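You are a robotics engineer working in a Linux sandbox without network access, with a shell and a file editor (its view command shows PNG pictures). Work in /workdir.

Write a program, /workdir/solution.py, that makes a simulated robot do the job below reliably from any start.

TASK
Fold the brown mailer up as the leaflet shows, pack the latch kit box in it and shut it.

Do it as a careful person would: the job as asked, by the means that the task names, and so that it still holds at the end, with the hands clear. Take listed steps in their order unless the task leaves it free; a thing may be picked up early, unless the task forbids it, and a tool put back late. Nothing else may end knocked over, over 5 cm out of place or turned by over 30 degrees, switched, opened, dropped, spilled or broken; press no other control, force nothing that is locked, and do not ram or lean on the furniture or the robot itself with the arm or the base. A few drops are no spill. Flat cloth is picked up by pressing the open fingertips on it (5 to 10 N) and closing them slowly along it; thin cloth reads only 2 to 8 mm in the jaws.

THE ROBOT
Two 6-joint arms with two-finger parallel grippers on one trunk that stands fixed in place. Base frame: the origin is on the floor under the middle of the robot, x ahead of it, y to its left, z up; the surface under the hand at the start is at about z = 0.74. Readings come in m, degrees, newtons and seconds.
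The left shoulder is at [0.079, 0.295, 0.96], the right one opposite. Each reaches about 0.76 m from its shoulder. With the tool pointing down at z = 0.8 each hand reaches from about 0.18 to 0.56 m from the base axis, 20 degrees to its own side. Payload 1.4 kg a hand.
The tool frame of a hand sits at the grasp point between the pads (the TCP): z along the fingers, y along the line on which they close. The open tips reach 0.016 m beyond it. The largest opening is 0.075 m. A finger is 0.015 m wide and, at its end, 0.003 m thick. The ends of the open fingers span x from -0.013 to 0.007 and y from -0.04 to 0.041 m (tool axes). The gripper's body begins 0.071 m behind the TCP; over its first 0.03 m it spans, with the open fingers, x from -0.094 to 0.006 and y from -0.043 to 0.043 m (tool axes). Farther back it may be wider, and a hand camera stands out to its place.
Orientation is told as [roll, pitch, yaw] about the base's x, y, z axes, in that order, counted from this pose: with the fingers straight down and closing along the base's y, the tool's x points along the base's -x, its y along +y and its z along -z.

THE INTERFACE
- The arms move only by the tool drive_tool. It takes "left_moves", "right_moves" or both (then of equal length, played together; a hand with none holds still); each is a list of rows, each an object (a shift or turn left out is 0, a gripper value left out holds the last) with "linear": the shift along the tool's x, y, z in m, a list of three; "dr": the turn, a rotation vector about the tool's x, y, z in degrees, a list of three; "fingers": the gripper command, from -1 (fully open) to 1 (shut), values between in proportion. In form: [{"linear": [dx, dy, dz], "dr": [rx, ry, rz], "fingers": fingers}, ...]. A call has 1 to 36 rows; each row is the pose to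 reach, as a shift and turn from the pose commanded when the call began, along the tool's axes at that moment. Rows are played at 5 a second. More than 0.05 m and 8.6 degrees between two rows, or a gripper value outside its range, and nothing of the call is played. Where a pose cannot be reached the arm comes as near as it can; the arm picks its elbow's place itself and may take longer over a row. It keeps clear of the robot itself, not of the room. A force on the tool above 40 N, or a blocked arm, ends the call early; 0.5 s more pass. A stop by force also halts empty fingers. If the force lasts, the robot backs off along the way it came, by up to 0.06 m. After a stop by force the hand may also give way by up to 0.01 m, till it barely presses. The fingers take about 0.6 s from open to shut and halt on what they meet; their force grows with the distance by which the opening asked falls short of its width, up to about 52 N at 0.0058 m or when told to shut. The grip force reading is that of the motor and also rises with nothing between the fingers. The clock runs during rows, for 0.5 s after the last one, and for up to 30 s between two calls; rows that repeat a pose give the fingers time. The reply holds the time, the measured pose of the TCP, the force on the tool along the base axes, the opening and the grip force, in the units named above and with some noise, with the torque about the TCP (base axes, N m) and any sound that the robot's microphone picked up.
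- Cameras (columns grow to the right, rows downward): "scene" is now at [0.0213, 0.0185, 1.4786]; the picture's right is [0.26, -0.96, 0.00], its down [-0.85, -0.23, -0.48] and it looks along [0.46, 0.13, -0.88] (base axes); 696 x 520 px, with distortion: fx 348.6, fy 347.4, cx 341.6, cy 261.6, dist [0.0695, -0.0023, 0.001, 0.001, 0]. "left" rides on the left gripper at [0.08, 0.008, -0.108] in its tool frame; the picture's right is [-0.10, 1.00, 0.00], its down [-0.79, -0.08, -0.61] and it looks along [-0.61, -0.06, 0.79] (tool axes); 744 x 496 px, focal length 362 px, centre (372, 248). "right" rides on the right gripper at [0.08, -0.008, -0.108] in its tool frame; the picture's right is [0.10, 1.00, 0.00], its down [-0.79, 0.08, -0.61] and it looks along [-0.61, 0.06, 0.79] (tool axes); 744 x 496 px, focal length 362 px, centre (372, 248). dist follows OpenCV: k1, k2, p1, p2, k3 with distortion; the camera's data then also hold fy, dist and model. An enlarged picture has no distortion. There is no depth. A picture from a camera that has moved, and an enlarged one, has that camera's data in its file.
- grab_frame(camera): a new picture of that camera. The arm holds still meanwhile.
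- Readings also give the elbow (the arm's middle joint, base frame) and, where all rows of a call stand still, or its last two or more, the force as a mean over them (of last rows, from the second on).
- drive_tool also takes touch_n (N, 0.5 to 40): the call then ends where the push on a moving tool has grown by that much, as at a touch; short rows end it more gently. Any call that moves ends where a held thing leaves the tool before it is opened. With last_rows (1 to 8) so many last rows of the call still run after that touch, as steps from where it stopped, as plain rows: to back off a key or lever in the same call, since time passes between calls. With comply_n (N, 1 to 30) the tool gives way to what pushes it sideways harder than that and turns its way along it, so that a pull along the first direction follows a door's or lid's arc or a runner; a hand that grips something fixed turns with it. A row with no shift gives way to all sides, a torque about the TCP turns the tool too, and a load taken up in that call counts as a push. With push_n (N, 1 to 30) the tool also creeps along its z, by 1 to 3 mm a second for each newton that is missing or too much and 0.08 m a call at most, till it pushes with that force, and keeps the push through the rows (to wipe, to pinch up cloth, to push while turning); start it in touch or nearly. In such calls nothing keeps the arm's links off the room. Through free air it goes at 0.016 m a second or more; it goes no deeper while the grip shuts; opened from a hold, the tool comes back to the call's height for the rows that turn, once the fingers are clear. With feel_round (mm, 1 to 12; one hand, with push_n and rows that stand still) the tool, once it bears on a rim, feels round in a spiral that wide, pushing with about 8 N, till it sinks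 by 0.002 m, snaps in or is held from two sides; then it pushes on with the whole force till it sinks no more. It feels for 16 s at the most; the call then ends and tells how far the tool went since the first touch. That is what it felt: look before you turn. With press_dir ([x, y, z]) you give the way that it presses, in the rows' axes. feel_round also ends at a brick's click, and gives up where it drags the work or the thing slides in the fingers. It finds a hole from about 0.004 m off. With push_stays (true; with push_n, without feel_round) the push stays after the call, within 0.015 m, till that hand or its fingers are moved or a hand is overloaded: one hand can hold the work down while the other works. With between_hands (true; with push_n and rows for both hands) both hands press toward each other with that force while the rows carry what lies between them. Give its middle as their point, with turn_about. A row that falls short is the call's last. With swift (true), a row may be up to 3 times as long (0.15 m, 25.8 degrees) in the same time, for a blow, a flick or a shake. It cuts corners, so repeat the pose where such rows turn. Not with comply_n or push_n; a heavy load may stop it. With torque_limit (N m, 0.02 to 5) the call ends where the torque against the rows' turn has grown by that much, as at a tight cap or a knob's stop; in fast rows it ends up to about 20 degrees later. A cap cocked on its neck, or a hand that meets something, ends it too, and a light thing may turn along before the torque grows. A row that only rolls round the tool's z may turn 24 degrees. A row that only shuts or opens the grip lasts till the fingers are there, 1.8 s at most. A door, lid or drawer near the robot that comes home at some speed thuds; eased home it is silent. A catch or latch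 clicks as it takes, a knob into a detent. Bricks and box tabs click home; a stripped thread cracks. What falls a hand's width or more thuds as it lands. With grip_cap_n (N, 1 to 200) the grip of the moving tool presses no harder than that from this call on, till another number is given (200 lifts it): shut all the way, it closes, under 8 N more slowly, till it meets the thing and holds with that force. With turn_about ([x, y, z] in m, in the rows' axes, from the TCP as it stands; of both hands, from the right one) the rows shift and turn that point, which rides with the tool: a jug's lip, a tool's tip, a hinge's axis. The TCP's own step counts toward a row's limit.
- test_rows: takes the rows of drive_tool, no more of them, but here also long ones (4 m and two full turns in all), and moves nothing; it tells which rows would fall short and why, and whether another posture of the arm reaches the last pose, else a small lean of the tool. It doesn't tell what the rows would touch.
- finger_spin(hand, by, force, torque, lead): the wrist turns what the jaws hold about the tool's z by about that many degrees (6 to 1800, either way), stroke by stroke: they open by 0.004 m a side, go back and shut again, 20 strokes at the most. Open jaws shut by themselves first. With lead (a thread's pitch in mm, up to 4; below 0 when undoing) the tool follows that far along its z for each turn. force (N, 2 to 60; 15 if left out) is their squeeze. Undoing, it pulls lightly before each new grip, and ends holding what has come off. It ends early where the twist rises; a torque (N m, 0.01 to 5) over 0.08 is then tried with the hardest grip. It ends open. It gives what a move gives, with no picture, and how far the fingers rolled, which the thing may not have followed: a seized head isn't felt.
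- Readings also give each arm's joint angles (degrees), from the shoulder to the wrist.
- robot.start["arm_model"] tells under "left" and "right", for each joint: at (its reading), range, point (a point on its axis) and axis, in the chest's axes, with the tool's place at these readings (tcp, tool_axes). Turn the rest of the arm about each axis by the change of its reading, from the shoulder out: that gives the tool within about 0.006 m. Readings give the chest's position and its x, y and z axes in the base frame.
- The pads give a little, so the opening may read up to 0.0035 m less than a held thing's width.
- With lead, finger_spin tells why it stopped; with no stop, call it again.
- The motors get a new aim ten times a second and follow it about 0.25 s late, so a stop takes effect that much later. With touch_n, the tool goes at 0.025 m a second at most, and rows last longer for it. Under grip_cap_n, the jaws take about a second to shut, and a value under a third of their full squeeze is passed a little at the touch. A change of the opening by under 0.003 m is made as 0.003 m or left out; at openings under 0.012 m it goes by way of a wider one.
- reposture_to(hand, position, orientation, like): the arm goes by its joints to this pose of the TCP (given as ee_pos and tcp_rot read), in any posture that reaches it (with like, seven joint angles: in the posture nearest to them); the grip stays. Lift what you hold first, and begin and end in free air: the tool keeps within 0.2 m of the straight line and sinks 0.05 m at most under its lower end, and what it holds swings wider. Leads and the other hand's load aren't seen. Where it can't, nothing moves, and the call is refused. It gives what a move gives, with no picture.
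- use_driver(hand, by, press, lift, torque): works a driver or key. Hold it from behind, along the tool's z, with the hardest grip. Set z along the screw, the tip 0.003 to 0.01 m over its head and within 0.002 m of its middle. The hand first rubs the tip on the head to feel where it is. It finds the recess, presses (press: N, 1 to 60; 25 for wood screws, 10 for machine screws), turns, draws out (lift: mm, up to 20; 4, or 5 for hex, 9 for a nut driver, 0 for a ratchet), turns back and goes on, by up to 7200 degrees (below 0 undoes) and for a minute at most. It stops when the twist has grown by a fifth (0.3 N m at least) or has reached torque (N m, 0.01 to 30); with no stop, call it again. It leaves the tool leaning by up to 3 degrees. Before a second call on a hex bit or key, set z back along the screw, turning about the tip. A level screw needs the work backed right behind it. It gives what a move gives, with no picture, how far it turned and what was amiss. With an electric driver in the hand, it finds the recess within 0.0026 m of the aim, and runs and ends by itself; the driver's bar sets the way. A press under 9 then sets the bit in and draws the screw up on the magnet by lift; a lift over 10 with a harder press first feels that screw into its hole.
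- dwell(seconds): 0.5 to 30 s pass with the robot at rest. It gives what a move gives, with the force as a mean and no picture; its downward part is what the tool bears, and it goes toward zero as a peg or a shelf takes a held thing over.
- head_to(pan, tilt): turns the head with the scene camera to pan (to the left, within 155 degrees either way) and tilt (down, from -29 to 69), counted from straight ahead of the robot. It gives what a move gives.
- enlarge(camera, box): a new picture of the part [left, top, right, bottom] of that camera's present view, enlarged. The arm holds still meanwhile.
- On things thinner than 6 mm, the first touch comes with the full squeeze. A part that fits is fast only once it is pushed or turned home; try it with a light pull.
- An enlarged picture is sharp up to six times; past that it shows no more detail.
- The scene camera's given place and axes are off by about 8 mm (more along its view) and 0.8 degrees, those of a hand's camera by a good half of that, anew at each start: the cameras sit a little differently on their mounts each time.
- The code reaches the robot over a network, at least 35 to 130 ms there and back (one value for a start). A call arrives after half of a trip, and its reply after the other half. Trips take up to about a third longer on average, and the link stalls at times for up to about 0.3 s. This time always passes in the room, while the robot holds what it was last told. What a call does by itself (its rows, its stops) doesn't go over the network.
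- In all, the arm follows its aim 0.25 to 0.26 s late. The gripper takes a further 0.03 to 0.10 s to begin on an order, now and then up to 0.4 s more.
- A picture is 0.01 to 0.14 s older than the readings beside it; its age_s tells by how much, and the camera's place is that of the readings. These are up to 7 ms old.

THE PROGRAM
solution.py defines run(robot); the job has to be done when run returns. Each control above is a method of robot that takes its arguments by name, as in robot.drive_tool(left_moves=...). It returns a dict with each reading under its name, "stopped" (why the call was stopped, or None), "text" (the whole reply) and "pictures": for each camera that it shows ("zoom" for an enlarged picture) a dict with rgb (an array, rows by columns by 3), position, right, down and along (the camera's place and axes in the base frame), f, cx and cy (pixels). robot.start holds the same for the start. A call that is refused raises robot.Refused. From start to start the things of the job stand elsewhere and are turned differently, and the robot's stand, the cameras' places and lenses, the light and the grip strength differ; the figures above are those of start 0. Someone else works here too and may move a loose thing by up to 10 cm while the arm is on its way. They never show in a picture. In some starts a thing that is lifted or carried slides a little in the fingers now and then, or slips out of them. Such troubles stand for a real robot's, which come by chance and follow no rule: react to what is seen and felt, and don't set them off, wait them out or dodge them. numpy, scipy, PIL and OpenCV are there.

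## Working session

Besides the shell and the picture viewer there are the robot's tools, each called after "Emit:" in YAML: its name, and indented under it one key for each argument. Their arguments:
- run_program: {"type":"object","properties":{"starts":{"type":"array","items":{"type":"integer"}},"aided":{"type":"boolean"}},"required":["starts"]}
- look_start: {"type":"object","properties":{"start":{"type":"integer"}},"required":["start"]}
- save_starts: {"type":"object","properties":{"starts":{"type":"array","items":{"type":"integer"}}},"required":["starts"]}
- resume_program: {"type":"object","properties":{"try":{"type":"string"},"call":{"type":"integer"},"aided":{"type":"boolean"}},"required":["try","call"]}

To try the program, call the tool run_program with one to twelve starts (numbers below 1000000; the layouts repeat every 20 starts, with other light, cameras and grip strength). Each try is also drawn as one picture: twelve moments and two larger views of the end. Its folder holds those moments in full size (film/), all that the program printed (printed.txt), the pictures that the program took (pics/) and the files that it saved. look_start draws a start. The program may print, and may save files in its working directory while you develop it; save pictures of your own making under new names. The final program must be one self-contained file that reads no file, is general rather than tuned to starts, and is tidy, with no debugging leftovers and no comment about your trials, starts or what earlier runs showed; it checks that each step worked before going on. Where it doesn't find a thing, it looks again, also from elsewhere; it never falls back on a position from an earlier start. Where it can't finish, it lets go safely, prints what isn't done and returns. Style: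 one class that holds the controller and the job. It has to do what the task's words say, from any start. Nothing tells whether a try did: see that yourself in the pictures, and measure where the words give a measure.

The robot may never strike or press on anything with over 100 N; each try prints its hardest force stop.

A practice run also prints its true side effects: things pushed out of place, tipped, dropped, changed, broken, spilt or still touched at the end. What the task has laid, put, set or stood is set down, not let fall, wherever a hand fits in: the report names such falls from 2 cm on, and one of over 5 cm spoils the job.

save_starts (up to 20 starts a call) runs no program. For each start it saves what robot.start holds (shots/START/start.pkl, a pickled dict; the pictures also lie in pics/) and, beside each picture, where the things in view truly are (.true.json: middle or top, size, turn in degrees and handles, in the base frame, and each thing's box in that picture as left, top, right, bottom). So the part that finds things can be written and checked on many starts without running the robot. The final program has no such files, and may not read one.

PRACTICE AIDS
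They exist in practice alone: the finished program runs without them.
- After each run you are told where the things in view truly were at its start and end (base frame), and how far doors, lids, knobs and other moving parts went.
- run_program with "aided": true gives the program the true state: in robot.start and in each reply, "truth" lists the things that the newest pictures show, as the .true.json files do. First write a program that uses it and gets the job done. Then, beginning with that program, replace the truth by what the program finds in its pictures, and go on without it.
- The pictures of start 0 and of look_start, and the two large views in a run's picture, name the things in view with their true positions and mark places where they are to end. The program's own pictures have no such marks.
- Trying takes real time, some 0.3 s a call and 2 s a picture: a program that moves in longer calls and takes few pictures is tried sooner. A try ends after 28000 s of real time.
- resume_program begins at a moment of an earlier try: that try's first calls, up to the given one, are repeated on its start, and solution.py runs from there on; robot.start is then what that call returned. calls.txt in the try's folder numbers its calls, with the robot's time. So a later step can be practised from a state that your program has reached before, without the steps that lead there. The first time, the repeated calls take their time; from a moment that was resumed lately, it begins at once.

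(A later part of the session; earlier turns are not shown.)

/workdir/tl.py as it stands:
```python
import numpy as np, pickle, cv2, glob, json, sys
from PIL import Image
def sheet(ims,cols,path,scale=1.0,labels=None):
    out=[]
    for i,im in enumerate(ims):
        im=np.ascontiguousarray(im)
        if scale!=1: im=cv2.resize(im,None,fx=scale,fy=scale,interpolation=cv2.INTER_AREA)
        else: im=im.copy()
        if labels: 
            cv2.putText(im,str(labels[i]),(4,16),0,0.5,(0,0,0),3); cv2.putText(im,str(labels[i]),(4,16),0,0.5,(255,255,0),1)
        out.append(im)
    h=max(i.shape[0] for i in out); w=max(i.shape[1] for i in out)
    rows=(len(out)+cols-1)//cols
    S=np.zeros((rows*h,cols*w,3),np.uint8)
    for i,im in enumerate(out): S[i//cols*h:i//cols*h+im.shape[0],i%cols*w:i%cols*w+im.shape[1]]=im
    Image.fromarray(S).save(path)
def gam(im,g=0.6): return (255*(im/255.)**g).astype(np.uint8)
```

```bash
cd /workdir; cat src/20_control.py; cat src/90_dev.py
```

```text
class MailerJob:
    """The controller of the two arms, and the job."""

    def __init__(self, robot):
        self.robot = robot
        self.reply = robot.start
        self.arms = {hand: read_arm(robot.start, hand) for hand in HANDS}
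        self.scene = robot.start["pictures"]["scene"]
        self.scene_error = np.zeros(6)
        self.frame = None
        self.clicks = 0

    # ---- Moving ----

    def joints(self, hand):
        rough = np.radians(self.reply[hand + "_joint angles"])[JOINTS]
        return solve_joints(self.arms[hand], *read_pose(self.reply, hand), rough, as_read=True)[0]

    def where(self, hand):
        """Where the fingertips are, in the mailer's frame as that hand counts it."""
        arm = self.arms[hand]
        tip = true_pose(arm, self.joints(hand), arm.way)[0]
        return to_frame(self.frame, tip) * [SIDE[hand], 1, 1]

    def in_base(self, hand, target):
        """A goal in the base frame. For the left hand, goals are mirrored: u runs to the left."""
        place, axes, opening, force = target
        mirror = np.array([SIDE[hand], 1, 1])
        basis = turn([0, 0, self.frame[2]]) * mirror
        return (to_base(self.frame, place * mirror), basis @ axes * [1, SIDE[hand], 1],
                opening / 1000, np.r_[basis @ force[:3], SIDE[hand] * basis @ force[3:]])

    def play(self, plans, **options):
        """Play rows of (joint aims, opening, force). Each joint is led by its lag and by what
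        the force bends it. Tells whether all rows were played."""
        count = max(len(plan) for plan in plans.values())
        size = int(np.ceil(count / np.ceil(count / 36)))
        for first in range(0, count, size):
            moves = {}
            for hand, plan in plans.items():
                arm, rows = self.arms[hand], []
                origin, axes = arm.command
                for k in range(first, min(first + size, count)):
                    q, arm.opening, arm.force = plan[min(k, len(plan) - 1)]
                    arm.way = np.clip(arm.way + (q - arm.aim) / 0.002, -1, 1)
                    arm.aim = q
                    lead = LAG * arm.way + arm.trim
                    if arm.force.any():
                        lead = lead + arm.force @ error_terms(arm, q, 0.0)[2] / STIFFNESS
                    arm.command = chain(arm, q + lead)[:2]
                    rows.append({"linear": (axes.T @ (arm.command[0] - origin)).tolist(),
                                 "dr": np.degrees(turn_vector(axes.T @ arm.command[1])).tolist(),
                                 "fingers": float(np.clip(1 - arm.opening / 0.0375, -1, 1))})
                moves[hand + "_moves"] = rows
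            self.reply = self.robot.drive_tool(**moves, **options)
            self.clicks += str(self.reply.get("heard")).count("click")
            if self.reply["stopped"] or "out of reach" in self.reply["text"]:
                for hand in HANDS if self.reply["stopped"] else plans:
                    arm = self.arms[hand]
                    arm.aim, arm.command = self.joints(hand), read_pose(self.reply, hand)
                    arm.way, arm.trim, arm.force = np.zeros(6), np.zeros(6), np.zeros(6)
                return False
        return True

    def move(self, speed=80.0, **goals):
        """Move hands in straight lines through goals (place, axes, opening) of the mailer's
        frame, at `speed` mm a second. Two hands reach their goals in step."""
        options = {key: goals.pop(key) for key in list(goals) if key not in HANDS}
        plans = {hand: [] for hand in goals}
        state = {hand: (*true_pose(self.arms[hand], self.arms[hand].aim, 0.0)[:2],
                        self.arms[hand].opening, self.arms[hand].force) for hand in goals}
        for k in range(max(len(way) for way in goals.values())):
            ends, count = {}, 1
            for hand, way in goals.items():
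                ends[hand] = self.in_base(hand, way[min(k, len(way) - 1)])
                gap = np.linalg.norm(ends[hand][0] - state[hand][0]) * 1000
                angle = np.linalg.norm(turn_vector(ends[hand][1] @ state[hand][1].T))
                count = max(count, gap / (speed * ROW_TIME), np.degrees(angle) / 6,
                            abs(ends[hand][2] - state[hand][2]) / 0.02,
                            np.linalg.norm(ends[hand][3] - state[hand][3]) / 2)
            count = int(np.ceil(count - 0.01))
            for hand, plan in plans.items():
                arm, (p0, r0, o0, f0), (p1, r1, o1, f1) = self.arms[hand], state[hand], ends[hand]
                spin = turn_vector(r1 @ r0.T)
                for share in np.arange(1, count + 1) / count:
                    q, miss = solve_joints(arm, p0 + share * (p1 - p0), turn(share * spin) @ r0,
                                           plan[-1][0] if plan else arm.aim, arm.way * 0)
                    if miss > 0.02:
                        raise Unfinished(f"the {hand} arm does not reach its place")
                    plan.append((q, o0 + share * (o1 - o0), f0 + share * (f1 - f0)))
            state = ends
        return self.play(plans, **options)

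    def grip(self, hand, opening, cap=200):
        """Set a hand's jaws (mm), squeezing with `cap` N at most, and tell where they halt."""
        arm = self.arms[hand]
        self.play({hand: [(arm.aim, opening / 1000, arm.force)]}, grip_cap_n=cap)
        return self.reply[hand + "_opening"] * 1000

    def swing(self, **goals):
        """Move arms by their joints to (joint aims, opening in mm)."""
        count = 1
        for hand, (q, _) in goals.items():
            arm = self.arms[hand]
            poses = [chain(arm, arm.aim + (q - arm.aim) * k / 10)[:2] for k in range(11)]
            for (p0, r0), (p1, r1) in zip(poses, poses[1:]):
                count = max(count, 10 * np.linalg.norm(p1 - p0) / 0.036,
                            10 * np.degrees(np.linalg.norm(turn_vector(r1 @ r0.T))) / 6.5)
        count = int(np.ceil(count))
        return self.play({hand: [(self.arms[hand].aim + (q - self.arms[hand].aim) * k / count,
                                  opening / 1000, np.zeros(6)) for k in range(1, count + 1)]
                          for hand, (q, opening) in goals.items()})

    def reach(self, **goals):
        """Swing hands through free air to one goal each."""
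        postures = {}
        for hand, target in goals.items():
            arm = self.arms[hand]
            q, miss = solve_joints(arm, *self.in_base(hand, target)[:2], arm.at)
            if miss > 0.02:
                raise Unfinished(f"the {hand} arm does not reach its place")
            postures[hand] = (q, target[2])
        return self.swing(**postures)

    def park(self, *hands, opening=0.0):
        """Take hands to their own sides, out of the scene camera's view of the work."""
        goals = {}
        for hand in hands:
            arm = self.arms[hand]
            tip = np.array([0.24, -0.44 * SIDE[hand], 0.95])
            goals[hand] = (solve_joints(arm, tip, TOOL_DOWN, arm.at)[0], opening)
        self.swing(**goals)

    # ---- Looking ----

    def look(self, points, margin=12):
        """An enlarged, corrected picture of the scene round some points of the base frame."""
        pixels = project(moved(self.scene, self.scene_error), points)
        low, high = pixels.min(0) - margin, pixels.max(0) + margin
        size = np.array([4, 3]) * max(29, *((high - low) / [4, 3]))
        size = np.minimum(size, [692, 519])
        corner = np.clip((low + high - size) / 2, 0, [696, 520] - size)
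        box = [int(v) for v in (*corner, *(corner + size))]
        picture = self.robot.enlarge(camera="scene", box=box)["pictures"]["zoom"]
        return moved(picture, self.scene_error)

    def find_blank(self):
        """Find the flat blank, and correct the scene camera by its known shape."""
        for pan, tilt in (None, None), (10, 60), (35, 55), (-20, 55):
            if pan is not None:
                self.reply = self.robot.head_to(pan=pan, tilt=tilt)
            self.scene = self.robot.grab_frame(camera="scene")["pictures"]["scene"]
            self.scene_error = np.zeros(6)
            frame, _ = search_blank(self.scene)
            picture = self.look(to_base(frame, lifted(BLANK, 0)))
            fit = fit_blank(picture, frame, [0.008] * 3 + [0.012] * 3 + [0.05, 0.05, 0.2],
                            (24, 16, 8, 4, 3))
            if fit and fit.share > 0.7 and fit.count > 200:
                self.frame, self.scene_error = fit.frame, fit.camera
                return
        raise Unfinished("the flat mailer was not found")

    def view_postures(self, hand):
        """Varied postures in which a hand's camera sees the blank."""
        arm, postures = self.arms[hand], []
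        centre = to_base(self.frame, (25 * SIDE[hand], 35, 0))
        outward = unit((centre - arm.points[0]) * [1, 1, 0])
        for roll, lean, side in ((-75, 20, 0), (-40, 35, -25), (0, 10, 0), (0, 40, 0),
                                 (40, 30, 25), (75, 20, 0), (100, 35, -15)):
            for extra in range(0, 45, 5):
                along = (turn(outward * np.radians(side * SIDE[hand]))
                         @ (outward * np.tan(np.radians(lean + extra)) - [0, 0, 1]))
                tool = tool_axes(along, -outward) @ turn([0, 0, np.radians(roll * SIDE[hand])])
                sight = tool @ unit([-0.38, 0, 0.92])
                tip = centre - 0.31 * sight - tool @ ([0.08, 0, -0.108] - TIP)
                q, miss = solve_joints(arm, tip, tool, arm.at)
                if miss < 0.001 and tip[2] > TABLE + 0.07 and tip[0] > 0.2:
                    postures.append(q)
                    break
        return postures

    def calibrate(self, hand):
        """Learn an arm's errors from its camera's views of the flat blank."""
        arm, views = self.arms[hand], []
        for q in self.view_postures(hand):
            self.swing(**{hand: (q, 75.0)})
            self.reply = self.robot.dwell(seconds=0.5)
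            picture = self.robot.grab_frame(camera=hand)["pictures"][hand]
            fit = fit_blank(picture, self.frame, [0.03] * 3 + [0.1] * 3 + [1e-6] * 3,
                            (40, 30, 20, 12, 6, 3, 3), gripper_mask(hand))
            views.append((picture, fit, self.joints(hand), arm.way.copy()))
        tcp, tool = chain(arm, views[0][2])[:2]
        seen = find_fingertips([view[0] for view in views], tool)
        views = [view for view in views if view[1] and view[1].share > 0.75]
        if seen is None or len(views) < 4:
            return False
        seen, equations = tool.T @ (seen - tcp), []
        for picture, fit, q, way in views:
            tip, tool, _, known, columns = error_terms(arm, q, way)
            lever = tip + tool @ (seen - TIP) - picture["position"]
            found = picture["position"] + fit.camera[:3] + turn(fit.camera[3:]) @ lever
            carry = np.eye(6)
            carry[:3, 3:] = -cross(np.eye(3), lever)
            doubt = (0.25 * carry @ np.linalg.inv(fit.information) @ carry.T
                     + np.diag([0.0004] * 3 + [0.0015] * 3) ** 2)
            equations.append((np.hstack([columns, np.vstack([np.zeros((3, 3)), tool])]),
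                              np.r_[found - tip, fit.camera[3:]] - known, np.linalg.inv(doubt)))
        trust = np.ones(len(equations))
        for _ in range(5):
            normal, right = np.diag(ERROR_SPREAD ** -2.0), ERROR_MEAN / ERROR_SPREAD ** 2
            for share, (a, b, weight) in zip(trust, equations):
                normal, right = normal + share * a.T @ weight @ a, right + share * a.T @ weight @ b
            error = np.linalg.solve(normal, right)
            trust = [1 / (1 + (a @ error - b) @ weight @ (a @ error - b) / 20)
                     for a, b, weight in equations]
        misses = [np.linalg.norm((a @ error - b)[:3]) for a, b, _ in equations]
        self.note("calibration", hand, np.round(np.array(misses) * 1000, 1), np.round(seen * 1000, 1))
        arm.error = error
        return np.median(misses) < 0.002

    def note(self, *a):
        print(*a)

import pickle, os, time, glob
from PIL import Image
np.set_printoptions(precision=1, suppress=True, linewidth=200)
SHORT={'front wall':'F','back wall':'B','lid':'lid','tuck flap':'tuck','left front ear':'eLF','right front ear':'eRF','left back ear':'eLB','right back ear':'eRB','left outer wall':'oL','right outer wall':'oR','left wall top':'tL','right wall top':'tR','left inner wall':'iL','right inner wall':'iR','left lid wing':'wL','right lid wing':'wR'}
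class Halt(Exception): pass
class Counting:
    def __init__(s, robot, n=0): s.r, s.n, s.start, s.Refused, s.truth = robot, n, robot.start, robot.Refused, {}
    def __getattr__(s, k):
        f = getattr(s.r, k)
        def g(**kw):
            s.n += 1
            r = f(**kw)
            for t in r.get('truth', []) or []: s.truth[t['name']] = t
            if r.get('stopped'): print('   STOPPED call', s.n, r['stopped'][:90], [l for l in r['text'].split('\n') if 'stop' in l and 'stopped in' not in l]); s.stops = s.__dict__.get('stops', 0) + 1
            for key in r:
                if any(w in key for w in ('sound', 'short', 'heard', 'micro', 'clear', 'reach')): print('   call', s.n, key, ':', str(r[key])[:200])
            return r
        return g
class Dev(MailerJob):
    def save(self, name):
        pickle.dump((self.robot.n, {k: v for k, v in self.__dict__.items() if k not in ('robot','shots')}), open(f'cp_{name}.pkl', 'wb'))
        print('CHECKPOINT', name, 'call', self.robot.n, 't', self.reply['clock'])
    def load(self, path):
        self.robot.n, d = pickle.load(open('/workdir/runs/' + path, 'rb')); self.__dict__.update({'clicks':0,**d})
        for a in self.arms.values(): a.force = np.r_[a.__dict__.get('force', []), np.zeros(6)][:6]
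    def note(self, tag, *a):
        if self.robot.__dict__.get('stops') and not self.__dict__.get('lenient'): self.snap('stop ' + tag); raise Halt
        if a: print(tag, *a)
        elif tag[0] == '!': self.snap(tag[1:])
        else: self.ang(tag)
    def true_frame(self):
        a = self.angles(); P = []; Q = []
        for n, t in self.robot.truth.items():
            k = SHORT.get(n[13:])
            if k is None: continue
            s = 'L' if 'L' in k else 'R'; A = dict(front=a.get('F'), back=a.get('B'), lid=a.get('lid'), tuck=a.get('tuck'), front_ear=a.get(f'e{s}F'), back_ear=a.get(f'e{s}B'), outer=a.get('o' + s), top=a.get('t' + s), inner=a.get('i' + s), wing=a.get('w' + s))
            p, c = {'F': ('front', (0, -90.5)), 'B': ('back', (0, 90.5)), 'lid': ('lid', (0, 179)), 'tuck': ('tuck', (0, 265)), 'eF': ('front_ear', (116.5, -89)), 'eB': ('back_ear', (116.5, 89)), 'o': ('outer', (125, 0)), 't': ('top', (160.1, 0)), 'i': ('inner', (194.1, 0)), 'w': ('wing', (105.5, 177.5))}[k.replace('L', '').replace('R', '')]
            x = p
            while x and A[x] is not None: x = HINGES[x][0]
            if x or p in ('lid', 'tuck', 'wing'): continue
            P.append(on_panel(p, (*c, 1.4), **{k: v or 0 for k, v in A.items()}) * [-1 if s == 'L' else 1, 1, 1]); Q.append(t['centre'])
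        P.append((0, 0, 1.4)); Q.append(self.robot.truth['brown mailer']['centre'])
        return least_squares(lambda x: (to_base(x, P) - Q)[:, :2].ravel() * 1000, self.frame).x + [-.0018, .0062, -.0044]
    def locate(self):
        self.robot.truth = {}; self.look(to_base(self.frame, [(u, v, w) for u in (-230, 230) for v in (-125, 200) for w in (0, 120)]), 0)
        self.frame = self.true_frame()
        print('  located', self.frame*[1000,1000,57.3])
    def changed(self, h):
        L = self.__dict__.setdefault('_last', {}); p = np.r_[self.where(h), self.reply[h + '_ft_force']]
        if h in L and np.abs(L[h] - p).max() < 3: return False
        L[h] = p; return True
    def angles(self):
        return {SHORT.get(n[13:], n[13:]): t['now'] for n, t in self.robot.truth.items() if 'now' in t}
    def snap(self, tag, box=None, cam=None):
        self.robot.truth = {}
        if cam: pic = self.robot.grab_frame(camera=cam)['pictures'][cam]
        else:
            box = box or ((-230, 230), (-125, 200), (0, 120))
            pic = self.look(to_base(self.frame, [(u, v, w) for u in box[0] for v in box[1] for w in box[2]]), 0)
        self.__dict__.setdefault('shots', []).append((tag, pic, self.frame.copy(), dict(self.robot.truth), {h: (self.joints(h), self.arms[h].opening) for h in HANDS}))
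        pickle.dump(self.shots, open('shots.pkl', 'wb'))
        self.ang(tag, True)
        return pic
    def ang(self, tag, full=False):
        old = self.__dict__.setdefault('_old', {})
        m = self.robot.truth.get('brown mailer'); a = self.angles(); f = m and self.true_frame()
        print(f'[{tag}]', ' '.join(f'{k}={a[k]:.{int(abs(a[k])<10)}f}' for k in sorted(a) if (abs(a[k]) > 1.5 if full else abs(a[k] - old.get(k, 0)) > 1) and not old.update({k: a[k]})), '|', m and '%.0f %.0f y%.1f' % (*to_frame(self.frame, [*f[:2], 0])[:2], np.degrees(f[2] - self.frame[2])) + (' UP%.0f t%.0f' % ((m['centre'][2] - .7415) * 1000, m['tilt']) if m['tilt'] > .9 else ''),
              '|', *['%s:%.0f %.0f %.0f F(%.0f %.0f %.0f)' % (h[0], *self.where(h), *(np.array(self.reply[h + "_ft_force"]) @ turn([0,0,self.frame[2]])*[SIDE[h],1,1])) for h in HANDS if self.where(h)[2] < 190 and self.changed(h)])
def run(robot):
    if 'scene' in robot.start.get('pictures', {}) and 'arm_model' in robot.start: job = Dev(Counting(robot))
    else: job = Dev.__new__(Dev); job.robot = Counting(robot)
    try: experiment(job)
    except Halt: pass
    except Unfinished as e: print('UNFINISHED', e); job.lenient=True; job.snap('unfinished')
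G=goal; O=leaning
```

```bash
cd /workdir; cat src/40_fold.py; cat exp/b2.py
```

```text
    # ---- Folding ----

    def hold(self, hand, u, v, force, opening):
        """Pin the card to the table with two fingertips, so that it cannot turn either."""
        axes = leaning(180, 45, 0)
        self.move(150, **{hand: [goal((u + 30, v, 100), axes, opening), goal((u, v, 12), axes, opening)]})
        self.move(30, **{hand: [goal((u, v, 3.5), axes, opening),
                                goal((u, v, 3.5), axes, opening, (0, 0, -force))]})
        self.held = (u, v, opening)

    def release(self, hand):
        axes, (u, v, opening) = leaning(180, 45, 0), self.held
        self.move(40, **{hand: [goal((u, v, 3.5), axes, opening), goal((u, v, 15), axes, opening)]})
        self.move(150, **{hand: [goal((u + 30, v, 100), axes, opening)]})

    def prise(self, hand, panel, edge, camera, lean, times, behind=9.0):
        """Crease a flat panel with one hand, so that it keeps a gap: one fingertip pins the card
        behind the crease, the other pad squeezes the panel's edge and is swung up."""
        _, crease, direction = HINGES[panel]
        hinge = np.array([*direction, 0.0])
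        outward = cross(np.array([0, 0, 1.0]), hinge)
        span = min((np.array([*edge, 0]) - [*crease, 0]) @ outward + behind, 70.5)
        pin = np.array([*edge, CARD]) - span * outward

        def at(angle, press, gap, rise=0.0, share=1.0):
            end = on_panel(panel, (*edge, 0), **{panel: angle}) + max(gap, 0) * outward
            axes = tool_axes(cross(end - pin, hinge), hinge * camera) @ turn([0, -np.radians(lean), 0])
            middle = (pin + end) / 2
            twist = cross(pin - middle, np.array([0, 0, -press / 1000])) * share
            return goal(middle - axes[:, 2] + [0, 0, rise], axes, span + gap, (0, 0, -press),
                        twist + 0.1 * min(angle / 13, 1) * hinge)

        self.reach(**{hand: at(0, 0, 4.5, 80)})
        for _ in range(times):
            self.move(150, **{hand: [at(0, 0, 4.5, 40), at(0, 0, 4.5, 8)]})
            self.move(20, **{hand: [at(0, 0, 4.5), at(0, 20, 4.5, share=0.3)]})
            self.note(f"grip {self.grip(hand, span - 12, 12):.1f} of {span}")
            self.move(**{hand: [at(0, 22, -12, share=0.6)]})
            self.move(**{hand: [at(angle, 22, -12) for angle in range(6, 37, 6)]})
            self.note(f"prise {self.reply[hand + '_opening'] * 1000:.1f}")
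            place, axes = at(36, 0, 4.5)[:2]
            self.grip(hand, span + 4.5)
            self.move(60, **{hand: [at(36, 6, 4.5), goal(place, axes, 75),
                                    goal(place + [0, 0, 40], axes, 75)]})

    def sweep(self, hand, path, angles, limit=2.0):
        """Push a panel round its crease. `path` gives the hand's goal and the panel's axes at
        an angle; the push is adapted to how far the soft wrist stays behind."""
        extra = np.zeros(3)
        for first, last in zip(angles, angles[1:]):
            goals = []
            for angle in np.linspace(first, last, 3)[1:]:
                target, axes = path(angle)
                goals.append(goal(*target[:3], target[3][:3] + axes @ extra))
            self.move(50, **{hand: goals})
            extra = np.clip(extra + 0.1 * axes.T @ (target[0] - self.where(hand)),
                            np.negative(limit), limit)
            if last == angles[-1] or getattr(self, "verbose", 0): self.note(f"{last} {axes.T @ (target[0] - self.where(hand))}")

    def raise_front(self, hand, other):
        axes = turn([np.radians(12), 0, 0]) @ leaning(180, 15, 0)

        def at(angle, push=1.0):
            slope = np.radians(max(78, angle))
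            face = folded("front", {"front": angle})[0]
            place = (on_panel("front", (65, -121.8, 0), front=angle)
                     + 12 * np.array([0, np.cos(slope), -np.sin(slope)]))
            force = push * face @ [0, np.interp(angle, (20, 70), (3.5, 0)),
                                   np.interp(angle, (132, 146), (3.5, 8))]
            return pad(place, axes, 40, force, facing=-1), face

        self.prise(hand, "front", (55, -121.8), -1, 0, 2)
        self.locate()
        start = at(20)[0][0]
        self.move(150, **{hand: [goal(start + [0, -8, 50], axes, 40)]})
        self.reach(**{other: goal((70, 36, 100), leaning(180, 45, 0))})
        self.hold(other, 40, 34, 17, 36)
        self.move(**{hand: [goal(start + [0, -8, 0], axes, 40)]})
        self.move(20, **{hand: [goal(start, axes, 40, (0, 3, 0))]})
        self.note("in")
        self.sweep(hand, at, [20, 30, 45, 60, 75, 90, 110, 130, 140, 147])
        self.reply = self.robot.dwell(seconds=15)
        self.note("!over")
        self.move(60, **{hand: [at(b, max(b - 85, 0) / 55)[0] for b in range(130, 69, -10)]})
        self.move(**{hand: [goal(at(70)[0][0] + [0, -5, 60], axes, 40)]})
        self.release(other)
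        self.note("!front")

    def raise_back(self, hand, other):
        """Tip the mailer by its front wall to get a finger under the lid's wing, and lift by
        that. Then fold the back wall over by the lid, the other hand holding clear of it."""
        def under(u, w, tilt):
            return poke(np.array([u, 198, w]), np.zeros(3), leaning(172, tilt, -95))

        def at(angle, push=1.0, u=66):
            angles = {"back": angle, "lid": 6 * push}
            face = folded("lid", angles)[0]
            axes = leaning(172, np.interp(angle, (10, 20, 75, 120), (74, 78, 78, 66)), -95)
            place = on_panel("lid", (u, 192, 0), **angles)
            return poke(place, face[:, 2], axes, push * face @ [0.3, -0.4, 1.8]), face

        self.clamp(other)
        self.locate()
        self.reach(**{hand: under(175, 70, 60)})
        self.move(**{hand: [under(160, 8, 60)], other: [self.clamped(10)]})
        self.note("!tipped")
        self.move(50, **{hand: [under(120, 10, 63), under(90, 17, 68), under(76, 22, 72)]})
        self.note("!in")
        self.unclamp(other)
        self.hold(other, 25, 0, 15, 40)
        self.locate()
        self.sweep(hand, lambda angle: at(angle, u=76), [5, 20, 30, 45, 60, 75], (0, 0, 2))
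        self.move(60, **{hand: [at(b, max(b - 35, 0) / 40, 76)[0] for b in range(66, 20, -9)]})
        self.release(other)
        self.hold(other, 165, 0, 20, 70)
        self.locate()
        self.move(60, **{hand: [at(b, max(b - 35, 0) / 40)[0] for b in range(21, 76, 9)]})
        self.sweep(hand, at, [75, 90, 105, 120, 132, 142], (0, 0, 2))
        self.reply = self.robot.dwell(seconds=15)
        self.note("!over")
        self.move(80, **{hand: [at(b, max(b - 80, 0) / 60)[0] for b in range(130, 69, -10)]})
        place, axes = at(70, 0)[0][:2]
        self.move(**{hand: [goal(place + [100, 5, 10], axes)]})
        self.release(other)
        self.note("!back")

    def by_lid(self, tip=0.0, press=0.0, back=88.5, opening=0.0):
        """The goal of the hand that holds the lid upright, tipping the mailer toward its side."""
        rotation, pivot = turn([0, np.radians(tip), 0]), np.array([93.0, 0, 0])
        place = on_panel("back", (62, 175, CARD / 2), back=back)
        axes = turn([np.radians(back - 90), 0, 0]) @ leaning(180, 58, 0)
        return goal(pivot + rotation @ (place - pivot), rotation @ axes, opening, (0, 0, -press))

    def take_lid(self, hand, back):
        place, axes = self.by_lid(back=back)[:2]
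        self.reach(**{hand: goal(place - 100 * axes[:, 2], axes, 70)})
        self.move(**{hand: [goal(place, axes, 70), goal(place, axes, 10)]})
        self.grip(hand, 0, 4)
        self.note("pinched")
        self.move(50, **{hand: [self.by_lid(back=(back + 88.5) / 2), self.by_lid()]})
        self.note(f"lid {self.grip(hand, 0):.1f}")
        if self.reply[hand + "_opening"] < 0.001:
            raise Unfinished("the lid was missed")
        self.move(**{hand: [self.by_lid(0, 8)]})

    def leave_lid(self, hand):
        self.move(50, **{hand: [self.by_lid()]})
        self.grip(hand, 70)
        place, axes = self.by_lid()[:2]
        self.move(150, **{hand: [goal(place - 100 * axes[:, 2], axes, 70)]})

    def fold_ear(self, hand, wall, stand, give=0.0):
        ear = wall + "_ear"
        v, first, last = {"back": (77, (190, 58, -80), (135, 55, -120)),
                          "front": (-77, (175, 62, -90), (160, 55, -110))}[wall]

        def at(angle, push=1.0):
            angles = {wall: stand + give * push * np.cos(np.radians(angle)), ear: angle}
            face = folded(ear, angles)[0]
            axes = leaning(*(np.array(first) + np.subtract(last, first) * max(angle, 0) / 142))
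            place = on_panel(ear, (130, v, 0), **angles)
            return poke(place, face[:, 2], axes, 1.5 * push * face[:, 2]), face

        place, axes = at(-24, 0)[0][:2]
        self.move(150, **{hand: [goal(place + [60, 0, 50], axes), goal(place + [25, 0, 5], axes)]})
        self.move(**{hand: [goal(place, axes)]})
        self.sweep(hand, at, [-24, 15, 45, 75, 100, 120, 135, 144], 1.5)
        self.reply = self.robot.dwell(seconds=15)
        self.note("!" + ear)
        self.move(80, **{hand: [at(b, max(b - 80, 0) / 60)[0] for b in range(130, 59, -10)]})
        place, axes = at(60, 0)[0][:2]
        self.move(150, **{hand: [goal(place + [45, 0, 30], axes)]})

    def clamped(self, tip=0.0, press=0.0):
        """The goal of the hand that holds the front wall, tipping the mailer toward its side."""
        rotation, pivot = turn([0, np.radians(tip), 0]), np.array([93.0, 0, 0])
        return goal(pivot + rotation @ ([40, -59, 38] - pivot), rotation @ leaning(180, 45, 0), 0,
                    (0, 0, -press))

    def clamp(self, hand):
        """Hold the mailer by its front wall, which stands upright in the jaws."""
        axes = leaning(180, 45, 0)
        self.reach(**{hand: goal((90, -64, 110), axes, 50)})
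        self.move(**{hand: [goal((45, -64, 75), axes, 50), goal((40, -64, 38), axes, 50)]})
        self.move(**{hand: [goal((40, -62, 38), axes, 25), goal((40, -59, 38), axes, 0)]})
        self.move(**{hand: [goal((40, -59, 38), axes, 0)] * 2 + [goal((40, -59, 38), axes, 0, (0, 0, -8))]})

    def unclamp(self, hand):
        axes = leaning(180, 45, 0)
        self.move(**{hand: [self.clamped()]})
        self.grip(hand, 30)
        self.move(**{hand: [goal((45, -60, 75), axes, 30), goal((80, -60, 110), axes, 30)]})

    def right_front(self, hand):
        """Nudge the front wall upright."""
        def at(angle, push=0.0):
            face = folded("front", {"front": angle})[0]
            return poke(on_panel("front", (55, -111, 0), front=angle), face[:, 2],
                        leaning(165, 35, 0), push * face[:, 2])

        place, axes = at(62)[:2]
        self.reach(**{hand: goal(place + [30, 0, 50], axes)})
        self.move(**{hand: [at(62)]})
        self.move(30, **{hand: [at(77, 0.3), at(92, 0.8), at(92, 0.8)]})
        self.note("righted")
        self.move(60, **{hand: [at(75), goal(place + [30, 0, 50], axes)]})

    def roll(self, hand, other, back):
        # The slope of the inner wall; the creases outer and top; the fingertip's distance from the
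        # inner crease; the hand's bearing, tilt and camera; its opening; the push.
        course = np.array([
            (16, 10, 3, 46, 165, 62, -95, 0, 0.5), (55, 42, 7, 46, 165, 60, -95, 0, 1.1),
            (100, 86, 8, 46, 140, 45, -90, 0, 1.3), (120, 91, 17, 46, 130, 41, -90, 30, 2.2),
            (150, 90, 46, 46, 120, 38, -90, 62, 2.2), (180, 90, 78, 46, 112, 36, -90, 66, 2.4),
            (220, 90, 88, 48, 100, 34, -90, 50, 2.4), (245, 90, 90, 51, 88, 33, -90, 33, 1.5),
            (270, 90, 90, 52, 90, 33, -90, 10, 0.0)])

        def at(slope):
            outer, top, far, *lean, opening, push = (np.interp(slope, course[:, 0], column)
                                                     for column in course.T[1:])
            angles = {"outer": outer, "top": top, "inner": slope - outer - top}
            face = folded("inner", angles)[0]
            return pad(on_panel("inner", (163.1 + far, -5, -2 * (slope < 200)), **angles), leaning(*lean),
                       opening, push * face[:, 2], facing=-1), face

        axes = at(16)[0][1]
        self.reach(**{hand: goal((260, -5, 70), axes)})
        self.move(**{hand: [goal((245, -5, 9), axes)], other: [self.by_lid(7, back=back)]})
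        self.move(50, **{hand: [goal((210, -5, 9), axes), goal((207, -5, 25), axes)]})
        self.move(50, **{hand: [at(22)[0], at(26)[0]],
                         other: [self.by_lid(back=back), self.by_lid(0, 8, back)]})
        self.note("!under")
        self.sweep(hand, at, [26, 55, 85, 110, 120, 135], 1.0)
        self.move(**{other: [self.by_lid(0, 8)]})
        self.sweep(hand, at, [135, 150, 165, 180, 200, 220, 245], 1.0)
        place, axes = at(270)[0][:2]
        self.move(**{hand: [at(270)[0]]})
        self.note(f"closed {self.reply[hand + '_opening']}")
        self.clicks = 0
        for squeeze in 14, 18, 10:
            self.grip(hand, 0, squeeze)
            self.move(20, **{hand: [goal(place + [0, 0, 4], axes, 0, (0, 0, -22))] * 2})
            self.note(f"slid {self.clicks}")
            self.move(**{hand: [goal(self.where(hand), axes)]})
            self.grip(hand, 13)
            self.move(30, **{hand: [goal(place + [0, 0, 8], axes, 13)]})
            if self.clicks >= 2:
                break
        self.grip(hand, 30)
        self.move(**{hand: [goal(place - 100 * axes[:, 2], axes, 30)]})
        self.note("!rolled")
def experiment(j):
    j.load('063_start0/cp_front.pkl'); j.verbose=1
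    j.raise_back('left','right'); j.park(*HANDS); j.locate(); j.save('back'); j.verbose=0
    j.take_lid('left',80)
    j.frame=np.array([.405,.03,-np.pi/2]); j.move(40,left=[j.by_lid()]); j.locate(); j.move(left=[j.by_lid(0,8)]); j.note('!carried')
    j.reach(right=G((200,60,90),O(190,58,-80)))
    j.fold_ear('right','back',87); j.fold_ear('right','front',84)
    j.take_lid('right',87); j.leave_lid('left'); j.locate()
    j.reach(left=G((200,60,90),O(190,58,-80)))
    j.fold_ear('left','back',87); j.fold_ear('left','front',84); j.note('!ears')
    j.save('ears')
    j.locate(); j.right_front('left'); j.roll('left','right',76); j.save('left')
    j.locate(); j.take_lid('left',87); j.leave_lid('right'); j.locate(); j.roll('right','left',86)
    j.leave_lid('left'); j.park(*HANDS); j.locate(); j.note('!box'); j.save('box')
```

```bash
cd /workdir; cat runs/069_start0/printed.txt | tail -70; cat src/30_prepare.py; cat src/05_kit.py; cat exp/prep.py exp/b1.py; cat show.py; ls runs | tail -5
```

```text
  located [362.8  35.1 -91.5]
[tipped] F=91 eLF=-6.3 eRB=4.3 eRF=-8.0 oR=6.8 tR=1.6 | 3 0 y0.1 UP17 t9 | l:164 188 4 F(-0 -3 1) r:46 -59 46 F(-1 -1 1)
[in] F=91 eLF=-6.3 eRB=2.7 eRF=-8.1 oR=6.8 wL=2.5 | 5 1 y-0.5 UP18 t9 | l:83 192 15 F(1 3 -1)
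  located [364.2  20.8 -95.6]
[20 [-10.1   3.    8.7]] B=12 F=85 eRB=1.2 eRF=-6.6 lid=6.4 oR=0.7 wL=29 | 0 1 y-0.5 | l:86 179 39 F(2 3 -3) r:15 -2 -1 F(1 -0 17)
[30 [-9.2  4.8  6.1]] B=24 lid=7.5 wL=28 | 0 1 y-0.5 | l:85 168 61 F(3 4 -3)
[45 [-8.5  6.3  3.2]] B=41 wL=25 | 0 1 y-0.5 | l:85 146 89 F(3 3 -2)
[60 [-6.7  7.8 -1.3]] B=59 wL=20 wR=1.3 | 0 1 y-0.6 | l:83 116 110 F(1 3 -1)
[75 [-4.2  6.9 -3. ]] B=77 lid=5.8 wL=14 | 0 1 y-0.5 | l:80 84 124 F(1 3 -0)
  located [364.3  19.5 -96.3]
[90 [-1.8  6.2  1. ]] B=92 eRB=-0.2 iR=1.8 lid=3.9 oR=2.4 wL=12 wR=-11 | 2 -1 y0.2 UP13 t6 | l:68 55 129 F(2 4 1) r:169 -5 -1 F(2 -2 23)
[105 [-2.   5.7 -4.7]] B=109 tR=-0.5 wR=0.6 | 0 -1 y0.4 UP4 t2 | l:68 17 123 F(1 3 -1)
[120 [-1.9  4.9 -1.6]] oR=-0.0 | 0 -2 y0.5 | l:68 -12 112 F(1 2 -0)
[132 [-1.7  3.1 -2. ]]  | 0 -3 y0.5 | l:68 -35 97 F(1 2 0)
[142 [-2.2  4.6  2.8]] eLB=-2.4 eRB=-2.5 lid=12 | 0 -3 y0.6 | l:68 -47 83 F(0 1 4)
[over] F=85 eLB=-5.4 eLF=-6.2 eRB=-5.4 eRF=-6.5 lid=11 wL=12 | -0 -1 y0.5 |
[back] eRF=-6.5 wL=12 | -0 -1 y0.4 | l:165 111 136 F(-2 -1 0) r:195 -1 99 F(1 0 -1)
  located [363.1  19.9 -95.8]
CHECKPOINT back call 192 t 323.6
[pinched] B=79 eLB=-1.1 eRB=-1.1 lid=1.2 wL=5.3 | -0 -1 y-0.2 | l:62 79 114 F(1 4 1)
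[lid 2.1] B=86 | -1 -2 y-0.0 | l:63 62 117 F(1 1 -1)
  located [393.4  29.9 -90.8]
[carried] B=87 F=84 eLF=-6.2 lid=2.4 wL=4.3 | -0 1 y-0.2 | l:64 65 113 F(-0 1 9)
[144 [ 0.5 -2.6 -0.9]] eRB=146 | -1 0 y-0.6 | r:57 29 23 F(2 -0 1)
[back_ear] B=87 F=84 eRB=146 eRF=-6.5 lid=2.2 wL=4.5 | -1 1 y-0.5 | l:64 64 113 F(1 2 5)
[144 [ 1.5  0.7 -1.2]] F=77 eRB=87 eRF=142 | -2 3 y-0.6 | r:61 -39 23 F(-0 3 -2)
[front_ear] B=88 F=77 eRB=87 eRF=143 wL=4.3 | -1 2 y-0.5 |
[pinched] eRF=85 iR=0.7 lid=1.1 | -1 2 y-0.1 | r:66 64 113 F(1 -3 1)
[lid 2.1]  | -1 2 y-0.1 |
  located [395.5  31.4 -90.7]
[144 [0.9 0.1 1.9]] eLB=138 lid=-0.2 wL=8.6 | 0 -0 y0.2 | l:59 27 20 F(0 -0 0) r:68 60 111 F(1 2 6)
[back_ear] B=89 F=77 eLB=138 eLF=-6.1 eRB=87 eRF=85 wL=8.6 | 0 -0 y-0.0 |
[144 [ 1.5  0.2 -1.2]] eLB=82 eLF=144 | 1 1 y-0.3 | l:61 -39 23 F(1 1 -1)
[front_ear] B=89 F=77 eLB=82 eLF=146 eRB=87 eRF=85 wL=8.6 | 1 1 y-0.3 |
[ears] B=89 eLB=82 eLF=87 eRB=87 eRF=85 wL=8.6 | 1 1 y-0.2 | l:161 -35 51 F(0 1 -1)
CHECKPOINT ears call 267 t 479.1
  located [396.6  30.1 -91. ]
[righted] F=90 | -0 -0 y-0.1 | l:60 -62 50 F(1 -1 -0)
[under] B=77 eLB=82 eLF=87 eRB=87 eRF=85 iL=7.2 oL=14 tL=8.0 wL=8.7 | -2 -2 y-0.4 UP3 t3 | l:203 -7 39 F(2 1 -1) r:66 86 106 F(2 1 6)
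[135 [-4.8 -0.7  2.3]] B=73 F=85 eLB=93 eLF=92 iL=14 lid=1.3 oL=90 tL=29 | -2 -3 y-0.3 | l:78 -2 102 F(0 -1 2)
[245 [ 3.9 -4.2  1.3]] B=85 eLB=90 eLF=90 iL=57 oL=89 tL=96 | -2 -3 y-0.7 | l:81 -1 23 F(1 -1 2) r:66 61 111 F(0 1 9)
[closed 0.0117] iL=106 oL=90 tL=69 | -2 -3 y-0.9 | l:88 -1 23 F(3 -6 12)
   call 292 heard : click, click
[slid 2] iL=98 tL=83 | -3 -6 y-0.0 | l:92 -22 1 F(-2 3 10)
[rolled] B=88 F=88 eLB=90 eLF=90 eRB=87 eRF=85 iL=97 oL=90 tL=83 wL=8.7 | -3 -5 y-0.6 UP1 t2 | l:92 -59 96 F(-1 1 -0)
CHECKPOINT left call 298 t 525.3
  located [391.2  33.7 -91.6]
[pinched] wL=-0.8 | -0 0 y-0.0 UP1 t1 | l:62 65 118 F(1 3 2)
[lid 2.1]  | 0 -0 y0.2 UP1 t2 |
  located [390.8  33.5 -91.3]
[under] B=88 eLB=90 eRB=87 eRF=85 iL=97 iR=6.8 oL=90 oR=14 tL=83 tR=7.7 | -2 2 y-0.4 UP1 t2 | l:64 67 115 F(-1 -2 2) r:203 -8 38 F(1 1 -1)
[135 [-2.6  2.8 -1.3]] eRB=90 eRF=90 iR=14 lid=-2.1 oR=90 tR=31 | -2 2 y-0.5 | r:77 -5 98 F(2 -3 2)
[245 [ 0.9 -5.7  3. ]] iR=53 lid=0.7 tR=98 | -2 2 y-0.5 | l:64 63 115 F(1 1 7) r:78 1 21 F(-0 -2 2)
[closed 0.0107] iR=108 tR=70 | -2 2 y-0.5 | r:86 -0 22 F(1 -2 6)
[slid 0] iR=109 tR=71 | -2 2 y-0.5 | r:87 -9 15 F(-2 2 17)
   call 334 right hand out of reach, approached as far as the arm can : row 11 (row 11: the arm would meet the robot's body; short by 0.006 m and 1.0 degrees)
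[slid 0] iR=108 tR=73 | -2 2 y-0.4 | r:89 -16 11 F(-2 -1 22)
   call 335 right hand out of reach, approached as far as the arm can : row 1 (row 1: the arm would meet the robot's body; short by 0.004 m and 3.0 degrees)
   STOPPED call 336 stopped in row 1 (right hand): the force on the tool passed its limit at 40 N (the reading ['stops so far: 1, the hardest at 40 N']
   call 336 heard : click, click
[stop !rolled] B=89 F=89 eLB=90 eRF=90 iL=97 iR=99 oL=90 oR=90 tL=83 tR=81 | -0 3 y-0.4 | l:61 63 118 F(-1 -0 -0) r:95 -63 91 F(0 1 -2)
    # ---- Making room ----

    def find_kit(self):
        """The kit box's frame, from a wide picture and a close one."""
        area = [(x, y, TABLE) for x in (0.2, 0.75) for y in (-0.5, 0.4)]
        frame = fit_kit(self.look(np.array(area)))
        if frame is not None:
            frame = fit_kit(self.look(kit_corners(frame), 25), frame[:2])
        if frame is not None:
            frame[2] = (frame[2] + 4.1) % np.pi - 4.1
        return frame

    def over_kit(self, frame, height, opening):
        """The right hand's goal above a kit box at `frame`, its jaws across the short side."""
        place = to_frame(self.frame, to_base(frame, (0, 0, height)))
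        axes = leaning(0, 0, np.degrees(frame[2] - self.frame[2]))
        return goal(place + axes[:, 0] * 7, axes, opening)

    def clear_kit(self):
        kit, spot = self.find_kit(), np.array([0.55, -0.23, -2.1])
        self.reach(right=self.over_kit(kit, 100, 75))
        self.move(right=[self.over_kit(kit, 8, 75)])
        self.move(right=[self.over_kit(kit, 8, 0)], grip_cap_n=30)
        self.move(right=[self.over_kit(kit, 40, 0), self.over_kit(spot, 40, 0),
                         self.over_kit(spot, 14, 0)])
        self.move(20, right=[self.over_kit(spot, 8, 0)])
        self.move(right=[self.over_kit(spot, 8, 75), self.over_kit(spot, 100, 75)], grip_cap_n=200)

    def drag(self, target):
        """Slide the flat blank toward a frame under two fingertips, which slip a little."""
        start, self.frame = self.frame, target
        axes = leaning(180, 25, 0)

        def spot(hand, share, w, press=0.0, pull=0.0):
            ends = [to_frame(target, to_base(start + k * (target - start), (135 * SIDE[hand], 20, w)))
                    * [SIDE[hand], 1, 1] for k in (share, share + 0.1)]
            return goal(ends[0], axes, 0, pull * unit(ends[1] - ends[0]) - [0, 0, press])

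        self.move(150, **{hand: [spot(hand, 0, 12)] for hand in HANDS})
        self.move(30, **{hand: [spot(hand, 0, 3), spot(hand, 0, 3, 6)] for hand in HANDS})
        self.move(60, **{hand: [spot(hand, k, 3, 6, 2.5) for k in (0.1, 0.4, 0.8, 1.15)]
                         + [spot(hand, 1.15, 3), spot(hand, 1.15, 60)] for hand in HANDS})

    def square_up(self):
        target = np.array([0.36, 0.03, -np.pi / 2])
        self.reach(**{hand: goal((135, 20, 90), leaning(180, 25, 0)) for hand in HANDS})
        for _ in range(6):
            off = self.frame - target
            self.note("off", off * [1000, 1000, 57.3])
            if abs(off[0]) < 0.006 and abs(off[1]) < 0.015 and abs(off[2]) < 0.045:
                break
            self.drag(target)
            picture = self.look(to_base(target, lifted(BLANK, 0)), 30)
            fit = fit_blank(picture, search_blank(picture)[0], [1e-6] * 6 + [0.05, 0.05, 0.2],
                            (24, 16, 8, 4, 3))
            self.frame = fit.frame

def kit_corners(frame):
    return to_base(frame, [(u * KIT[0] / 2, v * KIT[1] / 2, w * KIT[2])
                           for u in (-1, 1) for v in (-1, 1) for w in (0, 1)])


def fit_kit(picture, near=(0.42, -0.15)):
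    """The frame of the blue patch whose outline is that of the kit box, or None."""
    rgb = cv2.GaussianBlur(picture["rgb"].astype(np.float32), (0, 0), 0.8)
    tint = (rgb[..., 2] - rgb[..., 0]) / (rgb.sum(2) + 30)
    blue = (tint > np.percentile(tint, 70) + 0.08).astype(np.uint8)
    scale = picture["f"] / 750
    blue = cv2.morphologyEx(blue, cv2.MORPH_CLOSE, np.ones((int(16 * scale) | 1,) * 2, np.uint8))
    bearings = np.radians(np.arange(0, 360, 10))
    bearings = np.array([np.cos(bearings), np.sin(bearings)])
    best = (2.5 * scale, None)
    for outline in cv2.findContours(blue, cv2.RETR_EXTERNAL, cv2.CHAIN_APPROX_SIMPLE)[0]:
        if not 2000 < cv2.contourArea(cv2.convexHull(outline)) / scale ** 2 < 20000:
            continue
        extent = (outline[:, 0] @ bearings).max(0)
        for yaw in np.radians([0, 45, 90, 135]):
            fit = least_squares(
                lambda x: (project(picture, kit_corners(x)) @ bearings).max(0) - extent - 0.5,
                [*near, yaw], x_scale=[0.01, 0.01, 0.2], max_nfev=25)
            best = min(best, (np.sqrt(np.mean(fit.fun ** 2)), fit.x), key=lambda b: b[0])
    return best[1]


def experiment(j):
    j.park(*HANDS, opening=75)
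    j.find_blank()
    for h in HANDS:
        j.calibrate(h); j.park(h)
    j.clear_kit(); j.square_up()
    j.park(*HANDS, opening=75)
    j.find_blank(); print(j.frame*[1000,1000,57.3])
    for h in HANDS:
        j.calibrate(h); j.park(h)
    j.save('sq')
    j.snap('flat')
def experiment(j):
    j.load('022_start0/cp_sq.pkl')
    j.raise_front('right','left'); j.locate(); j.save('front'); j.verbose=1
    j.raise_back('left','right'); j.save('back')
from tl import *
import os
if os.path.exists('v/a.png'): os.remove('v/a.png')
run=sorted(glob.glob('runs/*'))[-1] if len(sys.argv)<2 or sys.argv[1]=='-' else 'runs/'+sys.argv[1]
S=pickle.load(open(run+'/shots.pkl','rb'))
if len(sys.argv)>2: S=eval('[S[i] for i in np.r_[%s]]'%sys.argv[2])
n=len(S); cols=2 if n<=4 else 3 if n<=9 else 4
sheet([gam(s[1]['rgb'],.75) for s in S],cols,'v/a.png',{2:.9,3:.7,4:.55}[cols],[s[0] for s in S]); print(run,n)
065_start0
066_start0
067_start0
068_start0
069_start0
```

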